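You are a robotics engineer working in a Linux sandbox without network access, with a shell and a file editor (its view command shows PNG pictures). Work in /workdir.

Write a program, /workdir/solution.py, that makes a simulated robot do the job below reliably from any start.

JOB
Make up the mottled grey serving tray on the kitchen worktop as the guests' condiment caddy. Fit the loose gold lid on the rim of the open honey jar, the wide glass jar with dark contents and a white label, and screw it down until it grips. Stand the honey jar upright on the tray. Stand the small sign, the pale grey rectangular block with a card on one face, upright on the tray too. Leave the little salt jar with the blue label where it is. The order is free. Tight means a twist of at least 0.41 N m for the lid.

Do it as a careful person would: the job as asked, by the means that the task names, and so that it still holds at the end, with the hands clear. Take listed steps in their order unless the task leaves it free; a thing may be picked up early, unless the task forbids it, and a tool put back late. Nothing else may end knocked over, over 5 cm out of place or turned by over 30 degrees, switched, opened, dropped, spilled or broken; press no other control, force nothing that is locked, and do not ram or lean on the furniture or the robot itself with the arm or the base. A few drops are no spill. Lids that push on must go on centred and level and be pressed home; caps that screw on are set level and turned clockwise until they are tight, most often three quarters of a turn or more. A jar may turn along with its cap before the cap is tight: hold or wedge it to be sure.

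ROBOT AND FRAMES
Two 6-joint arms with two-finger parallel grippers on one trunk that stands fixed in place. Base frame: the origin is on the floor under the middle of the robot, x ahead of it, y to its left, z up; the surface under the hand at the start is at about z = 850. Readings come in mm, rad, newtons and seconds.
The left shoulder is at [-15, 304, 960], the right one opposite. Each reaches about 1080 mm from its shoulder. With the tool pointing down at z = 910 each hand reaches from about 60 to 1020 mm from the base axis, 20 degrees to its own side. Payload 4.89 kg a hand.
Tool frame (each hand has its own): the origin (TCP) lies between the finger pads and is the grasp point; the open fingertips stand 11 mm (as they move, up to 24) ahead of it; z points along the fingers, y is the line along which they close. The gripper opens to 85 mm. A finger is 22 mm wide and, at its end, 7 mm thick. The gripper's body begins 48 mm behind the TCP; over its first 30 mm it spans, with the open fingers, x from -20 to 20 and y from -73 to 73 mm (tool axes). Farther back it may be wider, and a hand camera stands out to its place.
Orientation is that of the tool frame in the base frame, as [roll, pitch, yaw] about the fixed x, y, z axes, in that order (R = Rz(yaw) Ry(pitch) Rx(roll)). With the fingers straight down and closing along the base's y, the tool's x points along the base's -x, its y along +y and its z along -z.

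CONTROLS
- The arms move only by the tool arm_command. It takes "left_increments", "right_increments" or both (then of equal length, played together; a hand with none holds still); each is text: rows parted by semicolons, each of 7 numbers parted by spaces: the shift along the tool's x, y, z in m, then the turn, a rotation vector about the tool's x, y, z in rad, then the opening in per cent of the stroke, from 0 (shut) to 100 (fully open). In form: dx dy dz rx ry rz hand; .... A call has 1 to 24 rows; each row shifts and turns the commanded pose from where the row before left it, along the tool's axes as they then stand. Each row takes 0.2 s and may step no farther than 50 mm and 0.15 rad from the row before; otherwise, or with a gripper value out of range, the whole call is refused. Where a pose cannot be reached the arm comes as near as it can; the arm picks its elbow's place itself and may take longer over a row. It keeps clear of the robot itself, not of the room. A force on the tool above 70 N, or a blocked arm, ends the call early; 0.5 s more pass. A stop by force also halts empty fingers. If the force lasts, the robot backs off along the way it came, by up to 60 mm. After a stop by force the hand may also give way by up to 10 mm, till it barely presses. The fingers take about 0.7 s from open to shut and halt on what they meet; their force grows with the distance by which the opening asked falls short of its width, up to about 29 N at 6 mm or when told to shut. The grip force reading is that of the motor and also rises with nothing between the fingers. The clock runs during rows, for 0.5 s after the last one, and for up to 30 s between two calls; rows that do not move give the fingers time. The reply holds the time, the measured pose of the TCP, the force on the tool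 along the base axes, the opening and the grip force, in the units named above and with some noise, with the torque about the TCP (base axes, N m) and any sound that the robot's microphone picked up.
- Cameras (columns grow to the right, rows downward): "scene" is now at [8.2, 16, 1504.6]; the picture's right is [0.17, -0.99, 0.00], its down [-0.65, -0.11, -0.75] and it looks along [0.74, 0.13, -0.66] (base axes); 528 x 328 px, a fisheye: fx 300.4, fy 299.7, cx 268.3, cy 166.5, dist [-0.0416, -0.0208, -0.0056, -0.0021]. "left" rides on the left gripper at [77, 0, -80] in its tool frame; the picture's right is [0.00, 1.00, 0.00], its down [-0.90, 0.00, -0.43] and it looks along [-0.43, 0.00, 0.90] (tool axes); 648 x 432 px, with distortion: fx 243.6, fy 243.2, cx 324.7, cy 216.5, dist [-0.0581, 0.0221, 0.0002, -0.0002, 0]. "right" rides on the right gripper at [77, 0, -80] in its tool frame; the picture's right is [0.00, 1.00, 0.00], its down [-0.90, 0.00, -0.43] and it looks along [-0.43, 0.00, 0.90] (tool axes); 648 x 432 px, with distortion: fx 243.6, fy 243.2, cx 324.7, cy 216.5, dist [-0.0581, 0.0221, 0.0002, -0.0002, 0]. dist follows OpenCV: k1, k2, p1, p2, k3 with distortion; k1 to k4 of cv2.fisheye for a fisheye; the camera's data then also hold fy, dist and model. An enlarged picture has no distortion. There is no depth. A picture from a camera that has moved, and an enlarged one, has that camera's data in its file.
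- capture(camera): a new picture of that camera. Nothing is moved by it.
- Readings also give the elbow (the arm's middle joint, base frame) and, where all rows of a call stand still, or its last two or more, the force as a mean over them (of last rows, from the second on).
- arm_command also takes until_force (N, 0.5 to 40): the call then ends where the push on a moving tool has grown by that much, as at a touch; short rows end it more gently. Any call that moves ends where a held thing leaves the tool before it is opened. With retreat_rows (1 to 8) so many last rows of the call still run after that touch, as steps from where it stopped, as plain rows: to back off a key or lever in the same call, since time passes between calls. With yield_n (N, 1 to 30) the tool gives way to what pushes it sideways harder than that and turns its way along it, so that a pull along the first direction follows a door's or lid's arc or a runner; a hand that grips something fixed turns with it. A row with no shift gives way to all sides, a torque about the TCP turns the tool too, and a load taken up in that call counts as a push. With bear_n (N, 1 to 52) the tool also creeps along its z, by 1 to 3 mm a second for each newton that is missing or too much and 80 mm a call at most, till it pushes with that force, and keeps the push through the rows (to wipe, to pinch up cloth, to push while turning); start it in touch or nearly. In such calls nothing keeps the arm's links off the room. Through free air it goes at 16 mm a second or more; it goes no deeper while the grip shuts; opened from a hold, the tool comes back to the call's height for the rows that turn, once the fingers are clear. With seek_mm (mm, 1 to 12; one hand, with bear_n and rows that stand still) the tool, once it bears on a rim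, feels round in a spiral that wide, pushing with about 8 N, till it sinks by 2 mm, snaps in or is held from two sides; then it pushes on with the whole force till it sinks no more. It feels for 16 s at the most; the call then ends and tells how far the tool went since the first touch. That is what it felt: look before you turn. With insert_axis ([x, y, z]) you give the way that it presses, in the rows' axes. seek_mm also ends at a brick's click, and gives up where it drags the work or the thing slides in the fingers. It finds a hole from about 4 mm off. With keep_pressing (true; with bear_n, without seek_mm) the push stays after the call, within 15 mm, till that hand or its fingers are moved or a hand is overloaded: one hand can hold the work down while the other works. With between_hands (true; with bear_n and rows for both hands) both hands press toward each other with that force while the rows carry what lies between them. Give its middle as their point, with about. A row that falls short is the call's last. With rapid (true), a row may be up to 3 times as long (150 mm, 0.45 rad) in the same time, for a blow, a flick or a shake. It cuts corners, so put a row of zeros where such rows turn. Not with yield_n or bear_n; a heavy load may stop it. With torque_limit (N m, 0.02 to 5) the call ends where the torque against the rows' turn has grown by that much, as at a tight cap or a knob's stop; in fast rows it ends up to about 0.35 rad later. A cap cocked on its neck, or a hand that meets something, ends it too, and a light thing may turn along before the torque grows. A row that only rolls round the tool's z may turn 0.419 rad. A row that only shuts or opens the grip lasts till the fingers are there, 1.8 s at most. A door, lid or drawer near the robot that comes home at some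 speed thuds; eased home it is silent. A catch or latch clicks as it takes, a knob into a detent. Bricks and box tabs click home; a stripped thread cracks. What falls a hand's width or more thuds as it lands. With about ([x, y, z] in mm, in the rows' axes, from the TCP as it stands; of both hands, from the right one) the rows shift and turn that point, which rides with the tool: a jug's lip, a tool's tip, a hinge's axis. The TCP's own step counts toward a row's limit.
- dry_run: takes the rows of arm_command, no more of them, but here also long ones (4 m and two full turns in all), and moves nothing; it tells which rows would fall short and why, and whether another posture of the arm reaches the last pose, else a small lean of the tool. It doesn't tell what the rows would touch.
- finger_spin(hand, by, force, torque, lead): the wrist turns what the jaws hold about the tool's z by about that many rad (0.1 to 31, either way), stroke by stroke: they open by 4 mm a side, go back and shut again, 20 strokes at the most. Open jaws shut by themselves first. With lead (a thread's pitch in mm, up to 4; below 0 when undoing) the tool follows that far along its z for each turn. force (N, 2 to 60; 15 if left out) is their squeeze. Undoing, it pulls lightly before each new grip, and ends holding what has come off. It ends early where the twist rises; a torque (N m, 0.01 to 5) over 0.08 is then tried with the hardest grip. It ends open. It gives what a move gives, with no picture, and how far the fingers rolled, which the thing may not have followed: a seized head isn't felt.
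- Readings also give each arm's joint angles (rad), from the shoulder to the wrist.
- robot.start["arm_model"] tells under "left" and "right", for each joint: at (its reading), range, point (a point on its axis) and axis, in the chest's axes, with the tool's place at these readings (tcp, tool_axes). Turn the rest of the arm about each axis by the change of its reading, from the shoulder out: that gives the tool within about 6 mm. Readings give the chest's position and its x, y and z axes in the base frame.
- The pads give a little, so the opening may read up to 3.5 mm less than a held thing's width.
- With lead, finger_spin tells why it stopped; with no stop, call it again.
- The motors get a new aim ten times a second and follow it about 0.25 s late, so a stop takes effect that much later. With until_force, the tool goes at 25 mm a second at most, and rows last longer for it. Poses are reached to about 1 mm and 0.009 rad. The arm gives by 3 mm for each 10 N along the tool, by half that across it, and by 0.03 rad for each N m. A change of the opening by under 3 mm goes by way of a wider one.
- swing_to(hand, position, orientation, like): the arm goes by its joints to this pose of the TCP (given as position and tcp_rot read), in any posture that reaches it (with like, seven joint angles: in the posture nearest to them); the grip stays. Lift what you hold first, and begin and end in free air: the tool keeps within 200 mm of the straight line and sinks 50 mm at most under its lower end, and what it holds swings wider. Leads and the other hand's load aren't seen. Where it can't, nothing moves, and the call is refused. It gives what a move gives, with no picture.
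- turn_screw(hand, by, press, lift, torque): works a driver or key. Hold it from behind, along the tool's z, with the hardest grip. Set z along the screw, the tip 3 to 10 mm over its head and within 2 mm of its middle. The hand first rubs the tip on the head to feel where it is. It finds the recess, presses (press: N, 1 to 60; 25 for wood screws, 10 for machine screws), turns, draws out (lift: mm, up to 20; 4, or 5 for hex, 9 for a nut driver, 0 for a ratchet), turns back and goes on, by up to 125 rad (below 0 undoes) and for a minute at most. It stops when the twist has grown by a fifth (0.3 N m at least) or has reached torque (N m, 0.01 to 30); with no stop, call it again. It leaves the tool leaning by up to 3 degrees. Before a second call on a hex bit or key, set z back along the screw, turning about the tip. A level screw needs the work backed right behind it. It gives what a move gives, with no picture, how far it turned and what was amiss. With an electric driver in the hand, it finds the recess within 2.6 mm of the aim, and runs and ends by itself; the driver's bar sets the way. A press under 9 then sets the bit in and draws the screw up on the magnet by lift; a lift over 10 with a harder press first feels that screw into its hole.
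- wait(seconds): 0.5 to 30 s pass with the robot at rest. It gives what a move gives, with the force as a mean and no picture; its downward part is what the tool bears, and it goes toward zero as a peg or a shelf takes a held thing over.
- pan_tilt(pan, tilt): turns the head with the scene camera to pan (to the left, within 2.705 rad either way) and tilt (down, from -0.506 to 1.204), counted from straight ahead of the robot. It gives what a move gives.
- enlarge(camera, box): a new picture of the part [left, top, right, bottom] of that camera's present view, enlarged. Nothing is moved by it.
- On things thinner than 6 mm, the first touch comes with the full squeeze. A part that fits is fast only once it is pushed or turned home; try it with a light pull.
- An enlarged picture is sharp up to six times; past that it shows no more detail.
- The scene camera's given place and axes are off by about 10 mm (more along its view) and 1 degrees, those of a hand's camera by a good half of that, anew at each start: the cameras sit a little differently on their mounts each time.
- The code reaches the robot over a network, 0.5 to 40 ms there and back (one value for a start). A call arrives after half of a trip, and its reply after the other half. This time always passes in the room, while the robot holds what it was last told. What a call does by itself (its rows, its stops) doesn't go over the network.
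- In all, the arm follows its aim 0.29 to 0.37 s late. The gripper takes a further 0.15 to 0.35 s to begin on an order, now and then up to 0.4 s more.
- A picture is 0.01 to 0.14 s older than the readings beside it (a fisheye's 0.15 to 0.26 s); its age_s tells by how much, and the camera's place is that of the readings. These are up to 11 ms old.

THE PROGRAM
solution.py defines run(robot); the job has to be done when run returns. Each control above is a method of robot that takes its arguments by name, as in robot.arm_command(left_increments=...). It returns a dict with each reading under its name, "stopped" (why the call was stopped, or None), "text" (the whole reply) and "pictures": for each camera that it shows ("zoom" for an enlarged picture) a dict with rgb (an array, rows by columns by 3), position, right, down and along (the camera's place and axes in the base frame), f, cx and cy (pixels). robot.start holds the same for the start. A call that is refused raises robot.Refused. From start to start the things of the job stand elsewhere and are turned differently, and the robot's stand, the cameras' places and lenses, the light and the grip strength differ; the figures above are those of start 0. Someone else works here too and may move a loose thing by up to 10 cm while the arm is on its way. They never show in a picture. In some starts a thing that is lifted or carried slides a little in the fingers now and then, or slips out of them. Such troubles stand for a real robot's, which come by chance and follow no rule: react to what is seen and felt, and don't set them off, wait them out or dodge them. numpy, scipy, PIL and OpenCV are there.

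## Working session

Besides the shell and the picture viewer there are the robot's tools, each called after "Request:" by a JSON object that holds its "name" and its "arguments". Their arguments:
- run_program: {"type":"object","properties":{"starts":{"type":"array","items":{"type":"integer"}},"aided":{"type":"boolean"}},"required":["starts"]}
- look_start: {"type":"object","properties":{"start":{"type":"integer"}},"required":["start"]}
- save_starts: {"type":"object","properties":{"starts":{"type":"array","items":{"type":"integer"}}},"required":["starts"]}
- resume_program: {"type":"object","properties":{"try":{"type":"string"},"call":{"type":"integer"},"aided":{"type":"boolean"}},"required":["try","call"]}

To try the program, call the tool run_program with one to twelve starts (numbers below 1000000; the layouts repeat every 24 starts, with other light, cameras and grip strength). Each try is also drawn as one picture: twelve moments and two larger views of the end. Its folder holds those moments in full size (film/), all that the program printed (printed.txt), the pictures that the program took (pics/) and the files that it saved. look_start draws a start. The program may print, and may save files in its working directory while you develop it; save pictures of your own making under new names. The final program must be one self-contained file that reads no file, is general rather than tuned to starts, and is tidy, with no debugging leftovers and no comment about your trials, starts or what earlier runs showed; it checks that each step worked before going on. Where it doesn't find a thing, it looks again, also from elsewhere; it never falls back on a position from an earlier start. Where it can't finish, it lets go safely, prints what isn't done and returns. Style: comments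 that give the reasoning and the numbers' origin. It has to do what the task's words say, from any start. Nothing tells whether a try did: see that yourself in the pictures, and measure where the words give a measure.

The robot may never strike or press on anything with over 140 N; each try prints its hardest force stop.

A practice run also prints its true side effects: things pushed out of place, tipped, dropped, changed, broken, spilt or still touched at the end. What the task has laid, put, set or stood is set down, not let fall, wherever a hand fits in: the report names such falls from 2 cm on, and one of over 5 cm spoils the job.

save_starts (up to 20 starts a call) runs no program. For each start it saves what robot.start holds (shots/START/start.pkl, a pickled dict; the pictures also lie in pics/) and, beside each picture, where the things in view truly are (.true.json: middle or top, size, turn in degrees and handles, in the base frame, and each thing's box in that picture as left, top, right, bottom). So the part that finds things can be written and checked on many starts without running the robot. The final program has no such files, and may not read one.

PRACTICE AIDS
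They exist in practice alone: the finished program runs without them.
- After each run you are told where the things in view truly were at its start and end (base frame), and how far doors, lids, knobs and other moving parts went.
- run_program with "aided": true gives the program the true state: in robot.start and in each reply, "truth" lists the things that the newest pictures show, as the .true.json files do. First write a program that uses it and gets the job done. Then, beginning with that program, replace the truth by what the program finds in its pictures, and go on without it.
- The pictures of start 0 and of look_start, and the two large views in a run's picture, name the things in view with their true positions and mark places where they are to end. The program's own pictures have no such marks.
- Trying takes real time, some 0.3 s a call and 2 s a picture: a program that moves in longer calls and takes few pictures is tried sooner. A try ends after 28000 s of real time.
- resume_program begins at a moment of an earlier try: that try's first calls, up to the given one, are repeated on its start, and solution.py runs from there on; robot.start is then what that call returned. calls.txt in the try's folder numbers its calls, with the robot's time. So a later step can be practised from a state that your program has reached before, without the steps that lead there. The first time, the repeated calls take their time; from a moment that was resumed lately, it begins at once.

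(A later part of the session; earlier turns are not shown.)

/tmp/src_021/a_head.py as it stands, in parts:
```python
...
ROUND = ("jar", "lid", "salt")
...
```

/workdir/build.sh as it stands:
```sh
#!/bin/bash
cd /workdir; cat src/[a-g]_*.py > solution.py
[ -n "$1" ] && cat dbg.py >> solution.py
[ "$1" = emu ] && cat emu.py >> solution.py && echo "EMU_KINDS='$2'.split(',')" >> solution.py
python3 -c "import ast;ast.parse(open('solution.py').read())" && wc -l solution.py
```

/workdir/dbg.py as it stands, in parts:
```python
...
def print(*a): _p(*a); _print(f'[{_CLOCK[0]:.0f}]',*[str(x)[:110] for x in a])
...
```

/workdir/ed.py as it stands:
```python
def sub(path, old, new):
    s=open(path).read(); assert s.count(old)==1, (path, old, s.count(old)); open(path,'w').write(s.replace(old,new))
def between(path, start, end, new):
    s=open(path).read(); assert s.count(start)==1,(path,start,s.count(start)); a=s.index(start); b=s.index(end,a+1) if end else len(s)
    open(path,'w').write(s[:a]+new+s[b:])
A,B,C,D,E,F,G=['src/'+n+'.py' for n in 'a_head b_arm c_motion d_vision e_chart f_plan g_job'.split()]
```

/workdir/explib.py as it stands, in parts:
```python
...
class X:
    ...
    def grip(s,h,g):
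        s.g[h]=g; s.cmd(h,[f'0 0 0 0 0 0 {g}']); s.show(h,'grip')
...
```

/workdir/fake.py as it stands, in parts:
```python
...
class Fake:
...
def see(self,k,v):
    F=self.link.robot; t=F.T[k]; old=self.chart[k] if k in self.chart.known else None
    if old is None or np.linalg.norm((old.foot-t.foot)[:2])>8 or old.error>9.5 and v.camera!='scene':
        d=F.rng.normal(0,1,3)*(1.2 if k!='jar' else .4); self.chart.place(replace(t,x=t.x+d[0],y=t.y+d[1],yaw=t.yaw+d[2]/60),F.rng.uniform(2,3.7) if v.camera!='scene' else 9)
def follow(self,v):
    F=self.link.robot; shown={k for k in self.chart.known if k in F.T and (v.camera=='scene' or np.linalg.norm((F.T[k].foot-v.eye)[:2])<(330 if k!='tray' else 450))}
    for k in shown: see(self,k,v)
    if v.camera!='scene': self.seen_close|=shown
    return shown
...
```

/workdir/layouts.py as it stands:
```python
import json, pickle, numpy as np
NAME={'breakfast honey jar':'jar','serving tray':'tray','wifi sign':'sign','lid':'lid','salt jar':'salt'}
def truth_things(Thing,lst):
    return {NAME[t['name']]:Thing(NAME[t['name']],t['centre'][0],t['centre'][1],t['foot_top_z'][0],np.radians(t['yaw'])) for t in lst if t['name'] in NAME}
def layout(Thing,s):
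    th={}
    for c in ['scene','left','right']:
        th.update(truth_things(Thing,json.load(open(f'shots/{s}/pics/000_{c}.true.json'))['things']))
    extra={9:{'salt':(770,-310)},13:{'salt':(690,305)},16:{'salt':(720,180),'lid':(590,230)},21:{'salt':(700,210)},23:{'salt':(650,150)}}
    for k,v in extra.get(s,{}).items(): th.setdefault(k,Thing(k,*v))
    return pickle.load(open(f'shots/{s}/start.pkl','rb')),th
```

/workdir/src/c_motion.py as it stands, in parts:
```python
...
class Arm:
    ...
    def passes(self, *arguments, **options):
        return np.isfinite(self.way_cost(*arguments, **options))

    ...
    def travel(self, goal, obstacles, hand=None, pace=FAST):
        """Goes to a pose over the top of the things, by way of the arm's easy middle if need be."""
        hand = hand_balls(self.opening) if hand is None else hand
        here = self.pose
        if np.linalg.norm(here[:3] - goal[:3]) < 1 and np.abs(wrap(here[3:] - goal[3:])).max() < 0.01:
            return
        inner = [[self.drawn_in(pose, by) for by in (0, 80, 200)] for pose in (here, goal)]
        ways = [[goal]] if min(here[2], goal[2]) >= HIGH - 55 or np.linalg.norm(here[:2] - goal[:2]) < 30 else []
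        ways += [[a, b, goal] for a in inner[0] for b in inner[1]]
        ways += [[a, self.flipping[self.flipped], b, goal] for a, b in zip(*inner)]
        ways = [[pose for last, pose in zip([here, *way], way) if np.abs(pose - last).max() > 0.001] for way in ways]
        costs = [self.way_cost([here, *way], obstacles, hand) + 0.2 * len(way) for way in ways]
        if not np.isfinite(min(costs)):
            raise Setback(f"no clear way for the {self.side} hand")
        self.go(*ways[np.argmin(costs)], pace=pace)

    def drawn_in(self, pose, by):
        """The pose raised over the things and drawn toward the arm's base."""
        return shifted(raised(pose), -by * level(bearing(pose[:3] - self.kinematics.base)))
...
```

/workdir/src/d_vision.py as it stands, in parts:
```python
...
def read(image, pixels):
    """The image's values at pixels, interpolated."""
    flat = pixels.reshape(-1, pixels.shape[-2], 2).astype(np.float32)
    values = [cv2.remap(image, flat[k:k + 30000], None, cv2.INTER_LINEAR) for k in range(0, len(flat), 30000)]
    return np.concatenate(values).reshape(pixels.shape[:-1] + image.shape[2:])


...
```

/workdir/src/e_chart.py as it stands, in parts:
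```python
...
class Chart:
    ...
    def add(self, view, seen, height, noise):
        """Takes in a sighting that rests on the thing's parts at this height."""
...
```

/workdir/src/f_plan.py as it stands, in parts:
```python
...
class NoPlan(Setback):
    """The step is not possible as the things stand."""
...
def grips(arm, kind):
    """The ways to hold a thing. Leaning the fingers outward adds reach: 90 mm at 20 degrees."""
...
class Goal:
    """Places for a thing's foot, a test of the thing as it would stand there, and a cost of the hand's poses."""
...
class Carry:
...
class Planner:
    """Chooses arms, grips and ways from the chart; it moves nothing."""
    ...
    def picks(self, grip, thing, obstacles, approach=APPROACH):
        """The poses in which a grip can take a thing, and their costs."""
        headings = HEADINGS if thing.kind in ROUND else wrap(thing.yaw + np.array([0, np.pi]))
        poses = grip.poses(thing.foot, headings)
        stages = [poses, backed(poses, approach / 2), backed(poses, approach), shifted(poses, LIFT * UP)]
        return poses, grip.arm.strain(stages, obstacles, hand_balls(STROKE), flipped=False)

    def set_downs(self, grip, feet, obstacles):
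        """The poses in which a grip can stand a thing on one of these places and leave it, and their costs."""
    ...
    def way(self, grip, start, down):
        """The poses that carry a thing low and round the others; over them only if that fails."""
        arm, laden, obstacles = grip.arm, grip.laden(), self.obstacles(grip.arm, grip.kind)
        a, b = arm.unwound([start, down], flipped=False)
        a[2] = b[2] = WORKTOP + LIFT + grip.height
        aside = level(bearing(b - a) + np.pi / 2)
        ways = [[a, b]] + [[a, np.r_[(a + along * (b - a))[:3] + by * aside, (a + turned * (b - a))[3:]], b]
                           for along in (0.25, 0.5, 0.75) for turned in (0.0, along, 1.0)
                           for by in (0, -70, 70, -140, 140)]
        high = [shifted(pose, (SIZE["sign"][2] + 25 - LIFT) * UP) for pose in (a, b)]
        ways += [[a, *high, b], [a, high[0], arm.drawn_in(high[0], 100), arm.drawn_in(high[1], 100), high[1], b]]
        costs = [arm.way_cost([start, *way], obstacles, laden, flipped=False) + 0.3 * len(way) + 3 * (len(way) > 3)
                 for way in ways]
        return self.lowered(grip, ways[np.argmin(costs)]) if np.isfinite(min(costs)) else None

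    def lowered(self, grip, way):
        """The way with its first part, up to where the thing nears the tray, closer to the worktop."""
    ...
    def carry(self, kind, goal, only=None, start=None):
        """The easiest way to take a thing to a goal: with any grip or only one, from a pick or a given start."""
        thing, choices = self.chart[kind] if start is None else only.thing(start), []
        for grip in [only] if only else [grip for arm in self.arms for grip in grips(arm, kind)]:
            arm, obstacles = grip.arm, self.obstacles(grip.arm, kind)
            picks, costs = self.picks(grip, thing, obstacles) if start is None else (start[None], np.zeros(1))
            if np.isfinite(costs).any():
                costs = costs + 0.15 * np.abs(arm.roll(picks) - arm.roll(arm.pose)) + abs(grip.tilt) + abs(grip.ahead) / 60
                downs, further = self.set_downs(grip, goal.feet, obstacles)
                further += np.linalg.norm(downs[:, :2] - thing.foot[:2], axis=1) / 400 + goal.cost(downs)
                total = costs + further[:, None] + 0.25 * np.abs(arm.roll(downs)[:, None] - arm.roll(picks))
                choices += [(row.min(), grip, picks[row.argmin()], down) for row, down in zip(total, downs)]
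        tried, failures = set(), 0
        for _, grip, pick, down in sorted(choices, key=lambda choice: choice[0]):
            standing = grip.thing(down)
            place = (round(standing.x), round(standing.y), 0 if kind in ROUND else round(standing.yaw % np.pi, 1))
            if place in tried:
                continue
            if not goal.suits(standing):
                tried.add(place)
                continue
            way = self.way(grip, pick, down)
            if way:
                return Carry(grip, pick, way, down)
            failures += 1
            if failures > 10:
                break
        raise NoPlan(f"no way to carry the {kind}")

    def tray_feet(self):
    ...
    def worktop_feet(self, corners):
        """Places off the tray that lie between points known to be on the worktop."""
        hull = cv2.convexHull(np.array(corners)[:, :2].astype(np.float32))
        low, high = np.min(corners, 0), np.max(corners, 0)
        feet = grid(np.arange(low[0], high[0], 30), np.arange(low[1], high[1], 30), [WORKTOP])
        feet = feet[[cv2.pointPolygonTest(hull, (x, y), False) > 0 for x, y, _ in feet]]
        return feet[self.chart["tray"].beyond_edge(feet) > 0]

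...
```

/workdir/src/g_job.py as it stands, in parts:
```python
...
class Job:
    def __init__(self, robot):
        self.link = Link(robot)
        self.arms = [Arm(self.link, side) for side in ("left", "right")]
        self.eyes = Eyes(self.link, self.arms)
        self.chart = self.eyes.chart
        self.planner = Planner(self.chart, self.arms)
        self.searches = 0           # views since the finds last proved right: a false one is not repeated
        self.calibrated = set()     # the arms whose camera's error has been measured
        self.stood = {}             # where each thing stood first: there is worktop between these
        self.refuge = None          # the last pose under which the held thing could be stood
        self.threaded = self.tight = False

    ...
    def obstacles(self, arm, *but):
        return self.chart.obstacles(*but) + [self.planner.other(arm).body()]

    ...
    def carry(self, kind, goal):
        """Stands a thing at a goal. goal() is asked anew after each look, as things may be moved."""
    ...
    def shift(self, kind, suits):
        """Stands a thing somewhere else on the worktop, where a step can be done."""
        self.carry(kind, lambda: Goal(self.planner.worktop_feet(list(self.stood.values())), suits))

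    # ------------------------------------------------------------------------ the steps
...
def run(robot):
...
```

```bash
cd /workdir && export OMP_NUM_THREADS=1 && cat > t_l3.py <<'EOF'
import sys
src=open('fake.py').read().split("if __name__")[0]
exec(src)
_c=Planner.carry
def c(self,kind,goal,only=None,start=None):
    t0=time.time()
    try:
        r=_c(self,kind,goal,only,start)
    except NoPlan:
        _print('  NoPlan',kind,only and (only.arm.side,round(np.degrees(only.tilt))),f'{time.time()-t0:.1f}',{k:np.round([self.chart[k].x,self.chart[k].y,self.chart[k].yaw,self.chart[k].error],2).tolist() for k in sorted(self.chart.known)}); raise
    _print('  plan',kind,r.grip.arm.side,round(np.degrees(r.grip.tilt)),r.pick.round(1),'->',r.down.round(1),len(r.way),f'{time.time()-t0:.1f}')
    return r
Planner.carry=c
_print=print
F=Fake(int(sys.argv[1]),int(sys.argv[2]),sys.argv[3]); 
class Stop(BaseException): pass
_w=F.wait
def w(seconds):
    if F.t>380: raise Stop
    return _w(seconds)
F.wait=w
try: run(F)
except Stop: pass
print(F.t,F.notes)
EOF
PYTHONHASHSEED=1 python3 t_l3.py 3 0 - > /tmp/o1 & PYTHONHASHSEED=2 python3 t_l3.py 3 0 - > /tmp/o2; wait; cut -c1-230 /tmp/o1 | head -30; echo; cut -c1-230 /tmp/o2 | head -30
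```

```text
  plan sign right -40 [ 9.526e+02  3.070e+01  9.556e+02 -3.000e+00 -7.000e-01] -> [ 1.0465e+03 -2.8300e+02  9.5960e+02 -3.1000e+00 -7.0000e-01] 4 0.8
  plan sign right -40 [ 9.526e+02  3.070e+01  9.556e+02 -3.000e+00 -7.000e-01] -> [ 1.0465e+03 -2.8300e+02  9.5960e+02 -3.1000e+00 -7.0000e-01] 4 0.8
  plan sign right -40 [ 9.526e+02  3.070e+01  9.556e+02 -3.000e+00 -7.000e-01] -> [ 1.0465e+03 -2.8300e+02  9.5960e+02 -3.1000e+00 -7.0000e-01] 4 0.2
  plan jar right -15 [ 8.899e+02 -1.548e+02  9.146e+02 -2.900e+00 -3.000e-01] -> [ 8.321e+02 -1.208e+02  9.146e+02 -2.900e+00 -3.000e-01] 2 1.5
  plan jar right -15 [ 8.899e+02 -1.548e+02  9.146e+02 -2.900e+00 -3.000e-01] -> [ 8.321e+02 -1.208e+02  9.146e+02 -2.900e+00 -3.000e-01] 2 0.6
  plan lid right 0 [ 6.521e+02 -2.533e+02  8.710e+02 -5.000e-01 -0.000e+00] -> [ 7.421e+02 -1.808e+02  8.710e+02 -3.000e-01  0.000e+00] 2 0.2
  plan jar right -40 [ 8.322e+02 -1.207e+02  9.203e+02 -2.400e+00 -7.000e-01] -> [ 1.0375e+03 -3.8260e+02  9.2430e+02 -2.4000e+00 -7.0000e-01] 5 1.1
  plan jar right -40 [ 8.322e+02 -1.207e+02  9.203e+02 -2.400e+00 -7.000e-01] -> [ 1.0375e+03 -3.8260e+02  9.2430e+02 -2.4000e+00 -7.0000e-01] 5 1.1
  plan jar right -40 [ 8.322e+02 -1.207e+02  9.203e+02 -2.400e+00 -7.000e-01] -> [ 1.0375e+03 -3.8260e+02  9.2430e+02 -2.4000e+00 -7.0000e-01] 5 0.2
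Done.
239.99999999999682 []

  plan sign right -40 [ 9.518e+02  3.160e+01  9.556e+02 -2.900e+00 -7.000e-01] -> [ 1.0465e+03 -2.8300e+02  9.5960e+02 -3.1000e+00 -7.0000e-01] 4 0.8
  plan sign right -40 [ 9.518e+02  3.160e+01  9.556e+02 -2.900e+00 -7.000e-01] -> [ 1.0465e+03 -2.8300e+02  9.5960e+02 -3.1000e+00 -7.0000e-01] 4 0.8
  plan sign right -40 [ 9.518e+02  3.160e+01  9.556e+02 -2.900e+00 -7.000e-01] -> [ 1.0465e+03 -2.8300e+02  9.5960e+02 -3.1000e+00 -7.0000e-01] 4 0.2
  plan jar right -15 [ 8.900e+02 -1.544e+02  9.146e+02 -2.900e+00 -3.000e-01] -> [ 8.316e+02 -1.208e+02  9.146e+02 -2.900e+00 -3.000e-01] 2 1.6
  plan jar right -15 [ 8.900e+02 -1.544e+02  9.146e+02 -2.900e+00 -3.000e-01] -> [ 8.316e+02 -1.208e+02  9.146e+02 -2.900e+00 -3.000e-01] 2 0.6
  plan lid right 0 [ 6.516e+02 -2.543e+02  8.710e+02 -5.000e-01 -0.000e+00] -> [ 7.416e+02 -1.808e+02  8.710e+02 -3.000e-01  0.000e+00] 2 0.2
  plan jar right -40 [ 8.317e+02 -1.211e+02  9.203e+02 -2.400e+00 -7.000e-01] -> [ 1.0375e+03 -3.8260e+02  9.2430e+02 -2.4000e+00 -7.0000e-01] 5 1.2
  plan jar right -40 [ 8.317e+02 -1.211e+02  9.203e+02 -2.400e+00 -7.000e-01] -> [ 1.0375e+03 -3.8260e+02  9.2430e+02 -2.4000e+00 -7.0000e-01] 5 1.2
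  plan jar right -40 [ 8.317e+02 -1.211e+02  9.203e+02 -2.400e+00 -7.000e-01] -> [ 1.0375e+03 -3.8260e+02  9.2430e+02 -2.4000e+00 -7.0000e-01] 5 0.2
Done.
240.79999999999677 []
```

```bash
cd /workdir && export OMP_NUM_THREADS=1 && python3 - <<'EOF'
from ed import *
sub(F,"""        return self.lowered(grip, ways[np.argmin(costs)]) if np.isfinite(min(costs)) else None
""","""        if not np.isfinite(min(costs)):
            return None
        best = ways[np.argmin(costs)]
        lower = self.lowered(grip, best)
        return lower if arm.passes([start, *lower], obstacles, laden, flipped=False) else best
""")
s=open('fake.py').read()
s=s.replace("for k in shown: see(self,k,v)","for k in sorted(shown): see(self,k,v)")
open('fake.py','w').write(s)
EOF
(for s in 1 2 3 4; do python3 t_l3.py 3 $s - > /tmp/o$s; done) & (for s in 5 6 7 8; do python3 t_l3.py 3 $s - > /tmp/o$s; done); wait; for s in 1 2 3 4 5 6 7 8; do echo $s $(wc -l < /tmp/o$s) $(tail -2 /tmp/o$s | cut -c1-200); done
```

```text
1 11 Done. 227.1999999999971 []
2 58 plan jar right 0 [ 831.5 -121.4 908. -2.6 0. ] -> [ 830.7 -121.5 908. -2.6 0. ] 2 0.2 382.39999999999054 []
3 11 Done. 227.1999999999971 []
4 11 Done. 237.99999999999682 []
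5 11 Done. 260.7999999999963 []
6 11 Done. 226.7999999999971 []
7 11 Done. 254.59999999999658 []
8 11 Done. 237.79999999999683 []
```

```bash
cd /workdir && cut -c1-330 /tmp/o2 | head -16; python3 - <<'EOF'
import glob
exec(''.join(open(f).read() for f in sorted(glob.glob('src/[a-g]_*.py'))))
import layouts
print(layouts.layout(Thing,3)[1])
EOF
```

```text
  plan sign right -40 [ 9.529e+02  3.110e+01  9.556e+02 -3.000e+00 -7.000e-01] -> [ 1.0477e+03 -2.8410e+02  9.5960e+02  2.9000e+00 -7.0000e-01] 4 1.0
  plan sign right -40 [ 9.529e+02  3.110e+01  9.556e+02 -3.000e+00 -7.000e-01] -> [ 1.0477e+03 -2.8410e+02  9.5960e+02  2.9000e+00 -7.0000e-01] 4 1.0
  plan sign right -40 [ 9.529e+02  3.110e+01  9.556e+02 -3.000e+00 -7.000e-01] -> [ 1.0477e+03 -2.8410e+02  9.5960e+02  2.9000e+00 -7.0000e-01] 4 0.2
  plan jar right -15 [ 8.900e+02 -1.559e+02  9.146e+02 -3.100e+00 -3.000e-01] -> [ 8.307e+02 -1.215e+02  9.146e+02 -3.100e+00 -3.000e-01] 2 1.5
  plan jar right -15 [ 8.900e+02 -1.559e+02  9.146e+02 -3.100e+00 -3.000e-01] -> [ 8.307e+02 -1.215e+02  9.146e+02 -3.100e+00 -3.000e-01] 2 0.5
  plan lid right 0 [ 6.507e+02 -2.554e+02  8.710e+02 -5.000e-01  0.000e+00] -> [ 7.407e+02 -1.815e+02  8.710e+02 -3.000e-01  0.000e+00] 2 0.2
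  NoPlan jar None 2.4 {'jar': [830.41, -120.04, 0.85, 0.75], 'salt': [819.36, -270.79, -0.75, 8.77], 'sign': [1047.12, -284.91, 2.85, 8.21], 'tray': [1078.83, -271.52, -0.72, 5.24]}
  plan jar right 0 [ 830.4 -120.   908.    -2.6    0. ] -> [ 830.7 -121.5  908.    -2.6    0. ] 2 1.6
  plan jar right 0 [ 830.4 -120.   908.    -2.6    0. ] -> [ 830.7 -121.5  908.    -2.6    0. ] 2 0.2
  NoPlan jar None 2.4 {'jar': [831.05, -121.65, -2.69, 6.42], 'salt': [819.36, -270.79, -0.75, 8.77], 'sign': [1047.12, -284.91, 2.85, 8.21], 'tray': [1078.83, -271.52, -0.72, 5.24]}
  plan jar right 0 [ 831.  -121.7  908.    -2.6    0. ] -> [ 830.7 -121.5  908.    -2.6    0. ] 2 1.4
  plan jar right 0 [ 831.  -121.7  908.    -2.6    0. ] -> [ 830.7 -121.5  908.    -2.6    0. ] 2 0.2
  NoPlan jar None 2.2 {'jar': [830.55, -121.54, -2.69, 7.18], 'salt': [819.36, -270.79, -0.75, 8.77], 'sign': [1047.12, -284.91, 2.85, 8.21], 'tray': [1078.83, -271.52, -0.72, 5.24]}
  plan jar right 0 [ 830.6 -121.5  908.    -2.6    0. ] -> [ 830.7 -121.5  908.    -2.6    0. ] 2 1.4
  plan jar right 0 [ 830.6 -121.5  908.    -2.6    0. ] -> [ 830.7 -121.5  908.    -2.6    0. ] 2 0.2
  NoPlan jar None 2.2 {'jar': [830.01, -122.56, -2.68, 5.72], 'salt': [819.36, -270.79, -0.75, 8.77], 'sign': [1047.12, -284.91, 2.85, 8.21], 'tray': [1078.83, -271.52, -0.72, 5.24]}
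{'jar': Thing(kind='jar', x=890.0, y=-155.0, z=850.0, yaw=np.float64(-2.6878070480712677), error=0.0), 'tray': Thing(kind='tray', x=1078.0, y=-272.0, z=850.0, yaw=np.float64(-0.7155849933176751), error=0.0), 'sign': Thing(kind='sign', x=952.0, y=31.0, z=850.0, yaw=np.float64(-2.9845130209103035), error=0.0), 'lid': Thing(kind='lid', x=651.0, y=-254.0, z=850.0, yaw=np.float64(-0.7853981633974483), error=0.0), 'salt': Thing(kind='salt', x=818.0, y=-270.0, z=850.0, yaw=np.float64(-0.7853981633974483), error=0.0)}
```

```bash
cd /workdir && export OMP_NUM_THREADS=1 && cat > t_l3b.py <<'EOF'
import sys
src=open('fake.py').read().split("if __name__")[0]
exec(src)
np.set_printoptions(suppress=True,precision=1)
class Stop(BaseException): pass
_c=Planner.carry
def c(self,kind,goal,only=None,start=None):
    try:
        return _c(self,kind,goal,only,start)
    except NoPlan:
        thing=self.chart[kind]
        for arm in self.arms:
            for grip in grips(arm,kind):
                ob=self.obstacles(arm,kind)
                p,cs=self.picks(grip,thing,ob); d,f=self.set_downs(grip,goal.feet,ob)
                if len(d): print(arm.side,round(np.degrees(grip.tilt)),'picks',np.isfinite(cs).sum(),'downs',len(d),f.min().round(2), d[f.argmin()])
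        _w=Planner.way
        def w(self,grip,pick,down):
            r=_w(self,grip,pick,down); print('  way',round(np.degrees(grip.tilt)),pick,down,r is not None); return r
        Planner.way=w
        try: _c(self,kind,goal,only,start)
        except NoPlan: pass
        raise Stop
Planner.carry=c
F=Fake(int(sys.argv[1]),int(sys.argv[2]),sys.argv[3]); 
try: run(F)
except Stop: pass
EOF
python3 t_l3b.py 3 2 -
```

```text
right 28 picks 12 downs 51 0.14 [1004.  -378.9  922.4    0.5    0.5]
right -28 picks 11 downs 59 0.14 [1004.  -378.9  922.4   -2.6   -0.5]
right 40 picks 11 downs 64 0.01 [1028.5 -373.8  924.3    0.8    0.7]
right -40 picks 9 downs 72 0.01 [1028.5 -373.8  924.3   -2.4   -0.7]
right 52 picks 11 downs 69 0.02 [1028.5 -373.8  924.2    0.8    0.9]
right -52 picks 9 downs 80 0.02 [1028.5 -373.8  924.2   -2.4   -0.9]
  way -28 [ 830.4 -120.   918.4   -2.4   -0.5] [1004.  -378.9  922.4   -2.6   -0.5] False
  way -28 [ 830.4 -120.   918.4   -2.4   -0.5] [ 992.8 -369.   922.4   -2.6   -0.5] False
  way -28 [ 830.4 -120.   918.4   -2.4   -0.5] [ 981.5 -359.   922.4   -2.4   -0.5] False
  way -28 [ 830.4 -120.   918.4   -2.4   -0.5] [1015.3 -388.8  922.4   -2.6   -0.5] False
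  way -28 [ 830.4 -120.   918.4   -2.6   -0.5] [1015.3 -388.8  922.4   -2.9   -0.5] False
  way -28 [ 830.4 -120.   918.4   -2.4   -0.5] [ 992.8 -369.   922.4   -2.4   -0.5] False
  way -28 [ 830.4 -120.   918.4   -2.6   -0.5] [1026.5 -398.8  922.4   -2.9   -0.5] False
  way -28 [ 830.4 -120.   918.4   -2.4   -0.5] [ 981.5 -359.   922.4   -2.1   -0.5] False
  way -28 [ 830.4 -120.   918.4   -2.4   -0.5] [ 970.3 -349.1  922.4   -2.6   -0.5] False
  way -28 [ 830.4 -120.   918.4   -2.4   -0.5] [1028.5 -373.8  922.4   -2.6   -0.5] False
  way -28 [ 830.4 -120.   918.4   -2.4   -0.5] [1026.5 -398.8  922.4   -2.6   -0.5] False
```

```bash
cd /workdir && export OMP_NUM_THREADS=1 && python3 - <<'EOF'
from ed import *
sub(F,"""        tried, failures = set(), 0
        for _, grip, pick, down in sorted(choices, key=lambda choice: choice[0]):
            standing = grip.thing(down)
            place = (round(standing.x), round(standing.y), 0 if kind in ROUND else round(standing.yaw % np.pi, 1))
            if place in tried:
                continue
            if not goal.suits(standing):
                tried.add(place)
                continue
            way = self.way(grip, pick, down)
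            if way:
                return Carry(grip, pick, way, down)
            failures += 1
            if failures > 10:
                break
        raise NoPlan(f"no way to carry the {kind}")
""","""        unfit, blocked = set(), Counter()
        for _, grip, pick, down in sorted(choices, key=lambda choice: choice[0]):
            standing = grip.thing(down)
            place = (round(standing.x), round(standing.y), 0 if kind in ROUND else round(standing.yaw % np.pi, 1))
            # Choices that follow each other are much alike, so after a few the next grip gets its turn.
            if place in unfit or blocked[id(grip)] > (12 if only else 4):
                continue
            if not goal.suits(standing):
                unfit.add(place)
                continue
            way = self.way(grip, pick, down)
            if way:
                return Carry(grip, pick, way, down)
            blocked[id(grip)] += 1
        raise NoPlan(f"no way to carry the {kind}")
""")
sub(G,"""        self.carry(kind, lambda: Goal(self.planner.worktop_feet(list(self.stood.values())), suits))
""","""        self.unfit.append(self.chart[kind].foot)

        def goal():
            feet = self.planner.worktop_feet(list(self.stood.values()))
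            return Goal(feet[np.linalg.norm(feet[:, None] - self.unfit, axis=-1).min(1) > 25], suits)
        self.carry(kind, goal)
""")
sub(G,"""        self.refuge = None          # the last""","""        self.unfit = []             # places that a thing had to be shifted from
        self.refuge = None          # the last""")
EOF
python3 t_l3.py 3 2 - | cut -c1-200
(python3 fake.py - 1 0 24 > /tmp/f1 2>&1) & python3 fake.py - 2 0 24 > /tmp/f2 2>&1; wait; cat /tmp/f1 /tmp/f2 | cut -c1-260
```

```text
  plan sign right -40 [ 9.529e+02  3.110e+01  9.556e+02 -3.000e+00 -7.000e-01] -> [ 1.0477e+03 -2.8410e+02  9.5960e+02  2.9000e+00 -7.0000e-01] 4 1.0
  plan sign right -40 [ 9.529e+02  3.110e+01  9.556e+02 -3.000e+00 -7.000e-01] -> [ 1.0477e+03 -2.8410e+02  9.5960e+02  2.9000e+00 -7.0000e-01] 4 0.9
  plan sign right -40 [ 9.529e+02  3.110e+01  9.556e+02 -3.000e+00 -7.000e-01] -> [ 1.0477e+03 -2.8410e+02  9.5960e+02  2.9000e+00 -7.0000e-01] 4 0.2
  plan jar right -15 [ 8.900e+02 -1.559e+02  9.146e+02 -3.100e+00 -3.000e-01] -> [ 8.307e+02 -1.215e+02  9.146e+02 -3.100e+00 -3.000e-01] 2 1.4
  plan jar right -15 [ 8.900e+02 -1.559e+02  9.146e+02 -3.100e+00 -3.000e-01] -> [ 8.307e+02 -1.215e+02  9.146e+02 -3.100e+00 -3.000e-01] 2 0.4
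  plan lid right 0 [ 6.507e+02 -2.554e+02  8.710e+02 -5.000e-01  0.000e+00] -> [ 7.407e+02 -1.815e+02  8.710e+02 -3.000e-01  0.000e+00] 2 0.2
  plan jar right -40 [ 8.304e+02 -1.200e+02  9.203e+02 -2.400e+00 -7.000e-01] -> [ 1.0285e+03 -3.7380e+02  9.2430e+02 -2.4000e+00 -7.0000e-01] 6 1.3
  plan jar right -40 [ 8.304e+02 -1.200e+02  9.203e+02 -2.400e+00 -7.000e-01] -> [ 1.0285e+03 -3.7380e+02  9.2430e+02 -2.4000e+00 -7.0000e-01] 6 1.3
  plan jar right -40 [ 8.304e+02 -1.200e+02  9.203e+02 -2.400e+00 -7.000e-01] -> [ 1.0285e+03 -3.7380e+02  9.2430e+02 -2.4000e+00 -7.0000e-01] 6 0.2
Done.
260.5999999999963 []
 0/1 m46 t246 cpu12 [] {'Done.': 1}
 1/1 m51 t194 cpu10 [] {'Done.': 1}
 2/1 m45 t200 cpu7 [] {'Done.': 1}
 3/1 m47 t227 cpu10 [] {'Done.': 1}
 4/1 m50 t202 cpu8 [] {'Done.': 1}
 5/1 m43 t260 cpu11 [] {'Done.': 1}
 6/1 m52 t196 cpu9 [] {'Done.': 1}
 7/1 m45 t218 cpu8 [] {'Done.': 1}
 8/1 m48 t204 cpu15 [] {'Done.': 1}
 9/1 m46 t189 cpu8 [] {'Done.': 1}
10/1 m61 t214 cpu13 [] {'Done.': 1}
11/1 m65 t191 cpu9 [] {'Done.': 1}
12/1 m60 t190 cpu9 [] {'Done.': 1}
13/1 m47 t175 cpu20 [] {'Done.': 1}
14/1 m55 t194 cpu12 [] {'Done.': 1}
15/1 m46 t219 cpu7 [] {'Done.': 1}
16/1 m50 t189 cpu19 [] {'Done.': 1}
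17/1 m45 t191 cpu9 [] {'Done.': 1}
18/1 m46 t211 cpu9 [] {'Done.': 1}
19/1 m44 t213 cpu8 [] {'Done.': 1}
20/1 m61 t227 cpu16 [] {'Done.': 1}
21/1 m48 t175 cpu18 [] {'Done.': 1}
22/1 m49 t223 cpu22 [] {'Done.': 1}
23/1 m49 t178 cpu21 [] {'Done.': 1}
 0/2 m48 t242 cpu11 [] {'Done.': 1}
 1/2 m46 t180 cpu10 [] {'Done.': 1}
 2/2 m48 t207 cpu7 [] {'Done.': 1}
 3/2 m52 t261 cpu11 [] {'Done.': 1}
 4/2 m56 t202 cpu8 [] {'Done.': 1}
 5/2 m47 t248 cpu11 [] {'Done.': 1}
 6/2 m47 t198 cpu8 [] {'Done.': 1}
 7/2 m48 t220 cpu8 [] {'Done.': 1}
 8/2 m50 t204 cpu15 [] {'Done.': 1}
 9/2 m46 t184 cpu9 [] {'Done.': 1}
10/2 m60 t214 cpu13 [] {'Done.': 1}
11/2 m45 t190 cpu9 [] {'Done.': 1}
12/2 m57 t190 cpu9 [] {'Done.': 1}
13/2 m61 t199 cpu19 [] {'Done.': 1}
14/2 m60 t198 cpu11 [] {'Done.': 1}
15/2 m47 t219 cpu8 [] {'Done.': 1}
16/2 m50 t174 cpu17 [] {'Done.': 1}
17/2 m43 t190 cpu9 [] {'Done.': 1}
18/2 m51 t207 cpu10 [] {'Done.': 1}
19/2 m46 t213 cpu9 [] {'Done.': 1}
20/2 m54 t229 cpu17 [] {'Done.': 1}
21/2 m45 t178 cpu18 [] {'Done.': 1}
22/2 m45 t223 cpu21 [] {'Done.': 1}
23/2 m49 t178 cpu21 [] {'Done.': 1}
```

```bash
cd /workdir && export OMP_NUM_THREADS=1 && cat emu.py | head -80 && ./build.sh emu move,onjar,high,fall,screw && mkdir -p /tmp/snap && rm -rf /tmp/snap/* && cp -r src fake.py layouts.py /tmp/snap/ && ln -s /workdir/shots /tmp/snap/shots && cd /tmp/snap && (nohup sh -c 'for s in 1 2 3; do python3 fake.py m $s 0 24; done; python3 fake.py s 4 0 24' > /tmp/fm.txt 2>&1 &) ; sleep 20; cat /tmp/fm.txt
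```

```text
# ======================= practice: faked mishaps (never part of the final file)
import os as _os, re as _re
_EMU={'kind':None,'left':0}
_fol=Eyes.follow
def _f2(self,view):
    r=_fol(self,view)
    if _EMU['kind']=='move' and view.camera!='scene' and _NV[0]>5 and _EMU['left']>0 and _RNG.random()<0.2:
        ks=[k for k in r if k!='salt' and (k in('tray',) or self.chart.ground(self.chart[k])==WORKTOP)]
        ks=[k for k in ks if k!='tray' or all(self.chart.ground(t)==WORKTOP for t in self.chart.things())]
        if ks and not any(a.flipped for a in self.arms):
            k=ks[_RNG.integers(len(ks))]; th=self.chart[k]
            for _ in range(50):
                d=_RNG.uniform(25,100)*level(_RNG.uniform(0,6.28)); n=replace(th,x=th.x+d[0],y=th.y+d[1])
                if all(o.beyond_edge(n.outline).min()>10 for o in self.chart.things(k)):
                    self.chart.state[Chart.THINGS[k]]+=[d[0],d[1],0]; _EMU['left']-=1; print('EMU moved',k,(-d[:2]).round()); break
    return r
Eyes.follow=_f2
_lif2=Eyes.lid_in_fingers
def _l2(self):
    r=_lif2(self); arm=self.grip.arm
    if _EMU['left']>0 and _EMU['kind'] in('onjar','high','fall'):
        _EMU['left']=0; print('EMU',_EMU['kind'])
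        if _EMU['kind']=='high': return 24.0
        if _EMU['kind']=='fall': arm.go(np.r_[_LINK[0].job.refuge[:2],arm.pose[2:]])
        arm.fingers(72); arm.fingers(0); _LINK[0].job.check_grip()
    return r
Eyes.lid_in_fingers=_l2
_so=Job.screw_on
def _s2(self,seat):
    global THREAD_SINK
    THREAD_SINK=1.5
    if _EMU['left']>0 and _EMU['kind']=='screw': _EMU['left']=0; THREAD_SINK=9; print('EMU screw')
    return _so(self,seat)
Job.screw_on=_s2
_run2=run
def run(robot):
    global _RNG
    _RNG=np.random.default_rng(int(robot.start['pictures']['scene']['rgb'].sum()))
    _EMU.update(kind=str(_RNG.choice(EMU_KINDS)),left=3); _print('EMU kind',_EMU['kind'],_os.getcwd()[-30:])
    _run2(robot)
1916 solution.py
 0/1 m46 t252 cpu12 ['moved salt to 789,-252 @123'] {'Done.': 1}
```

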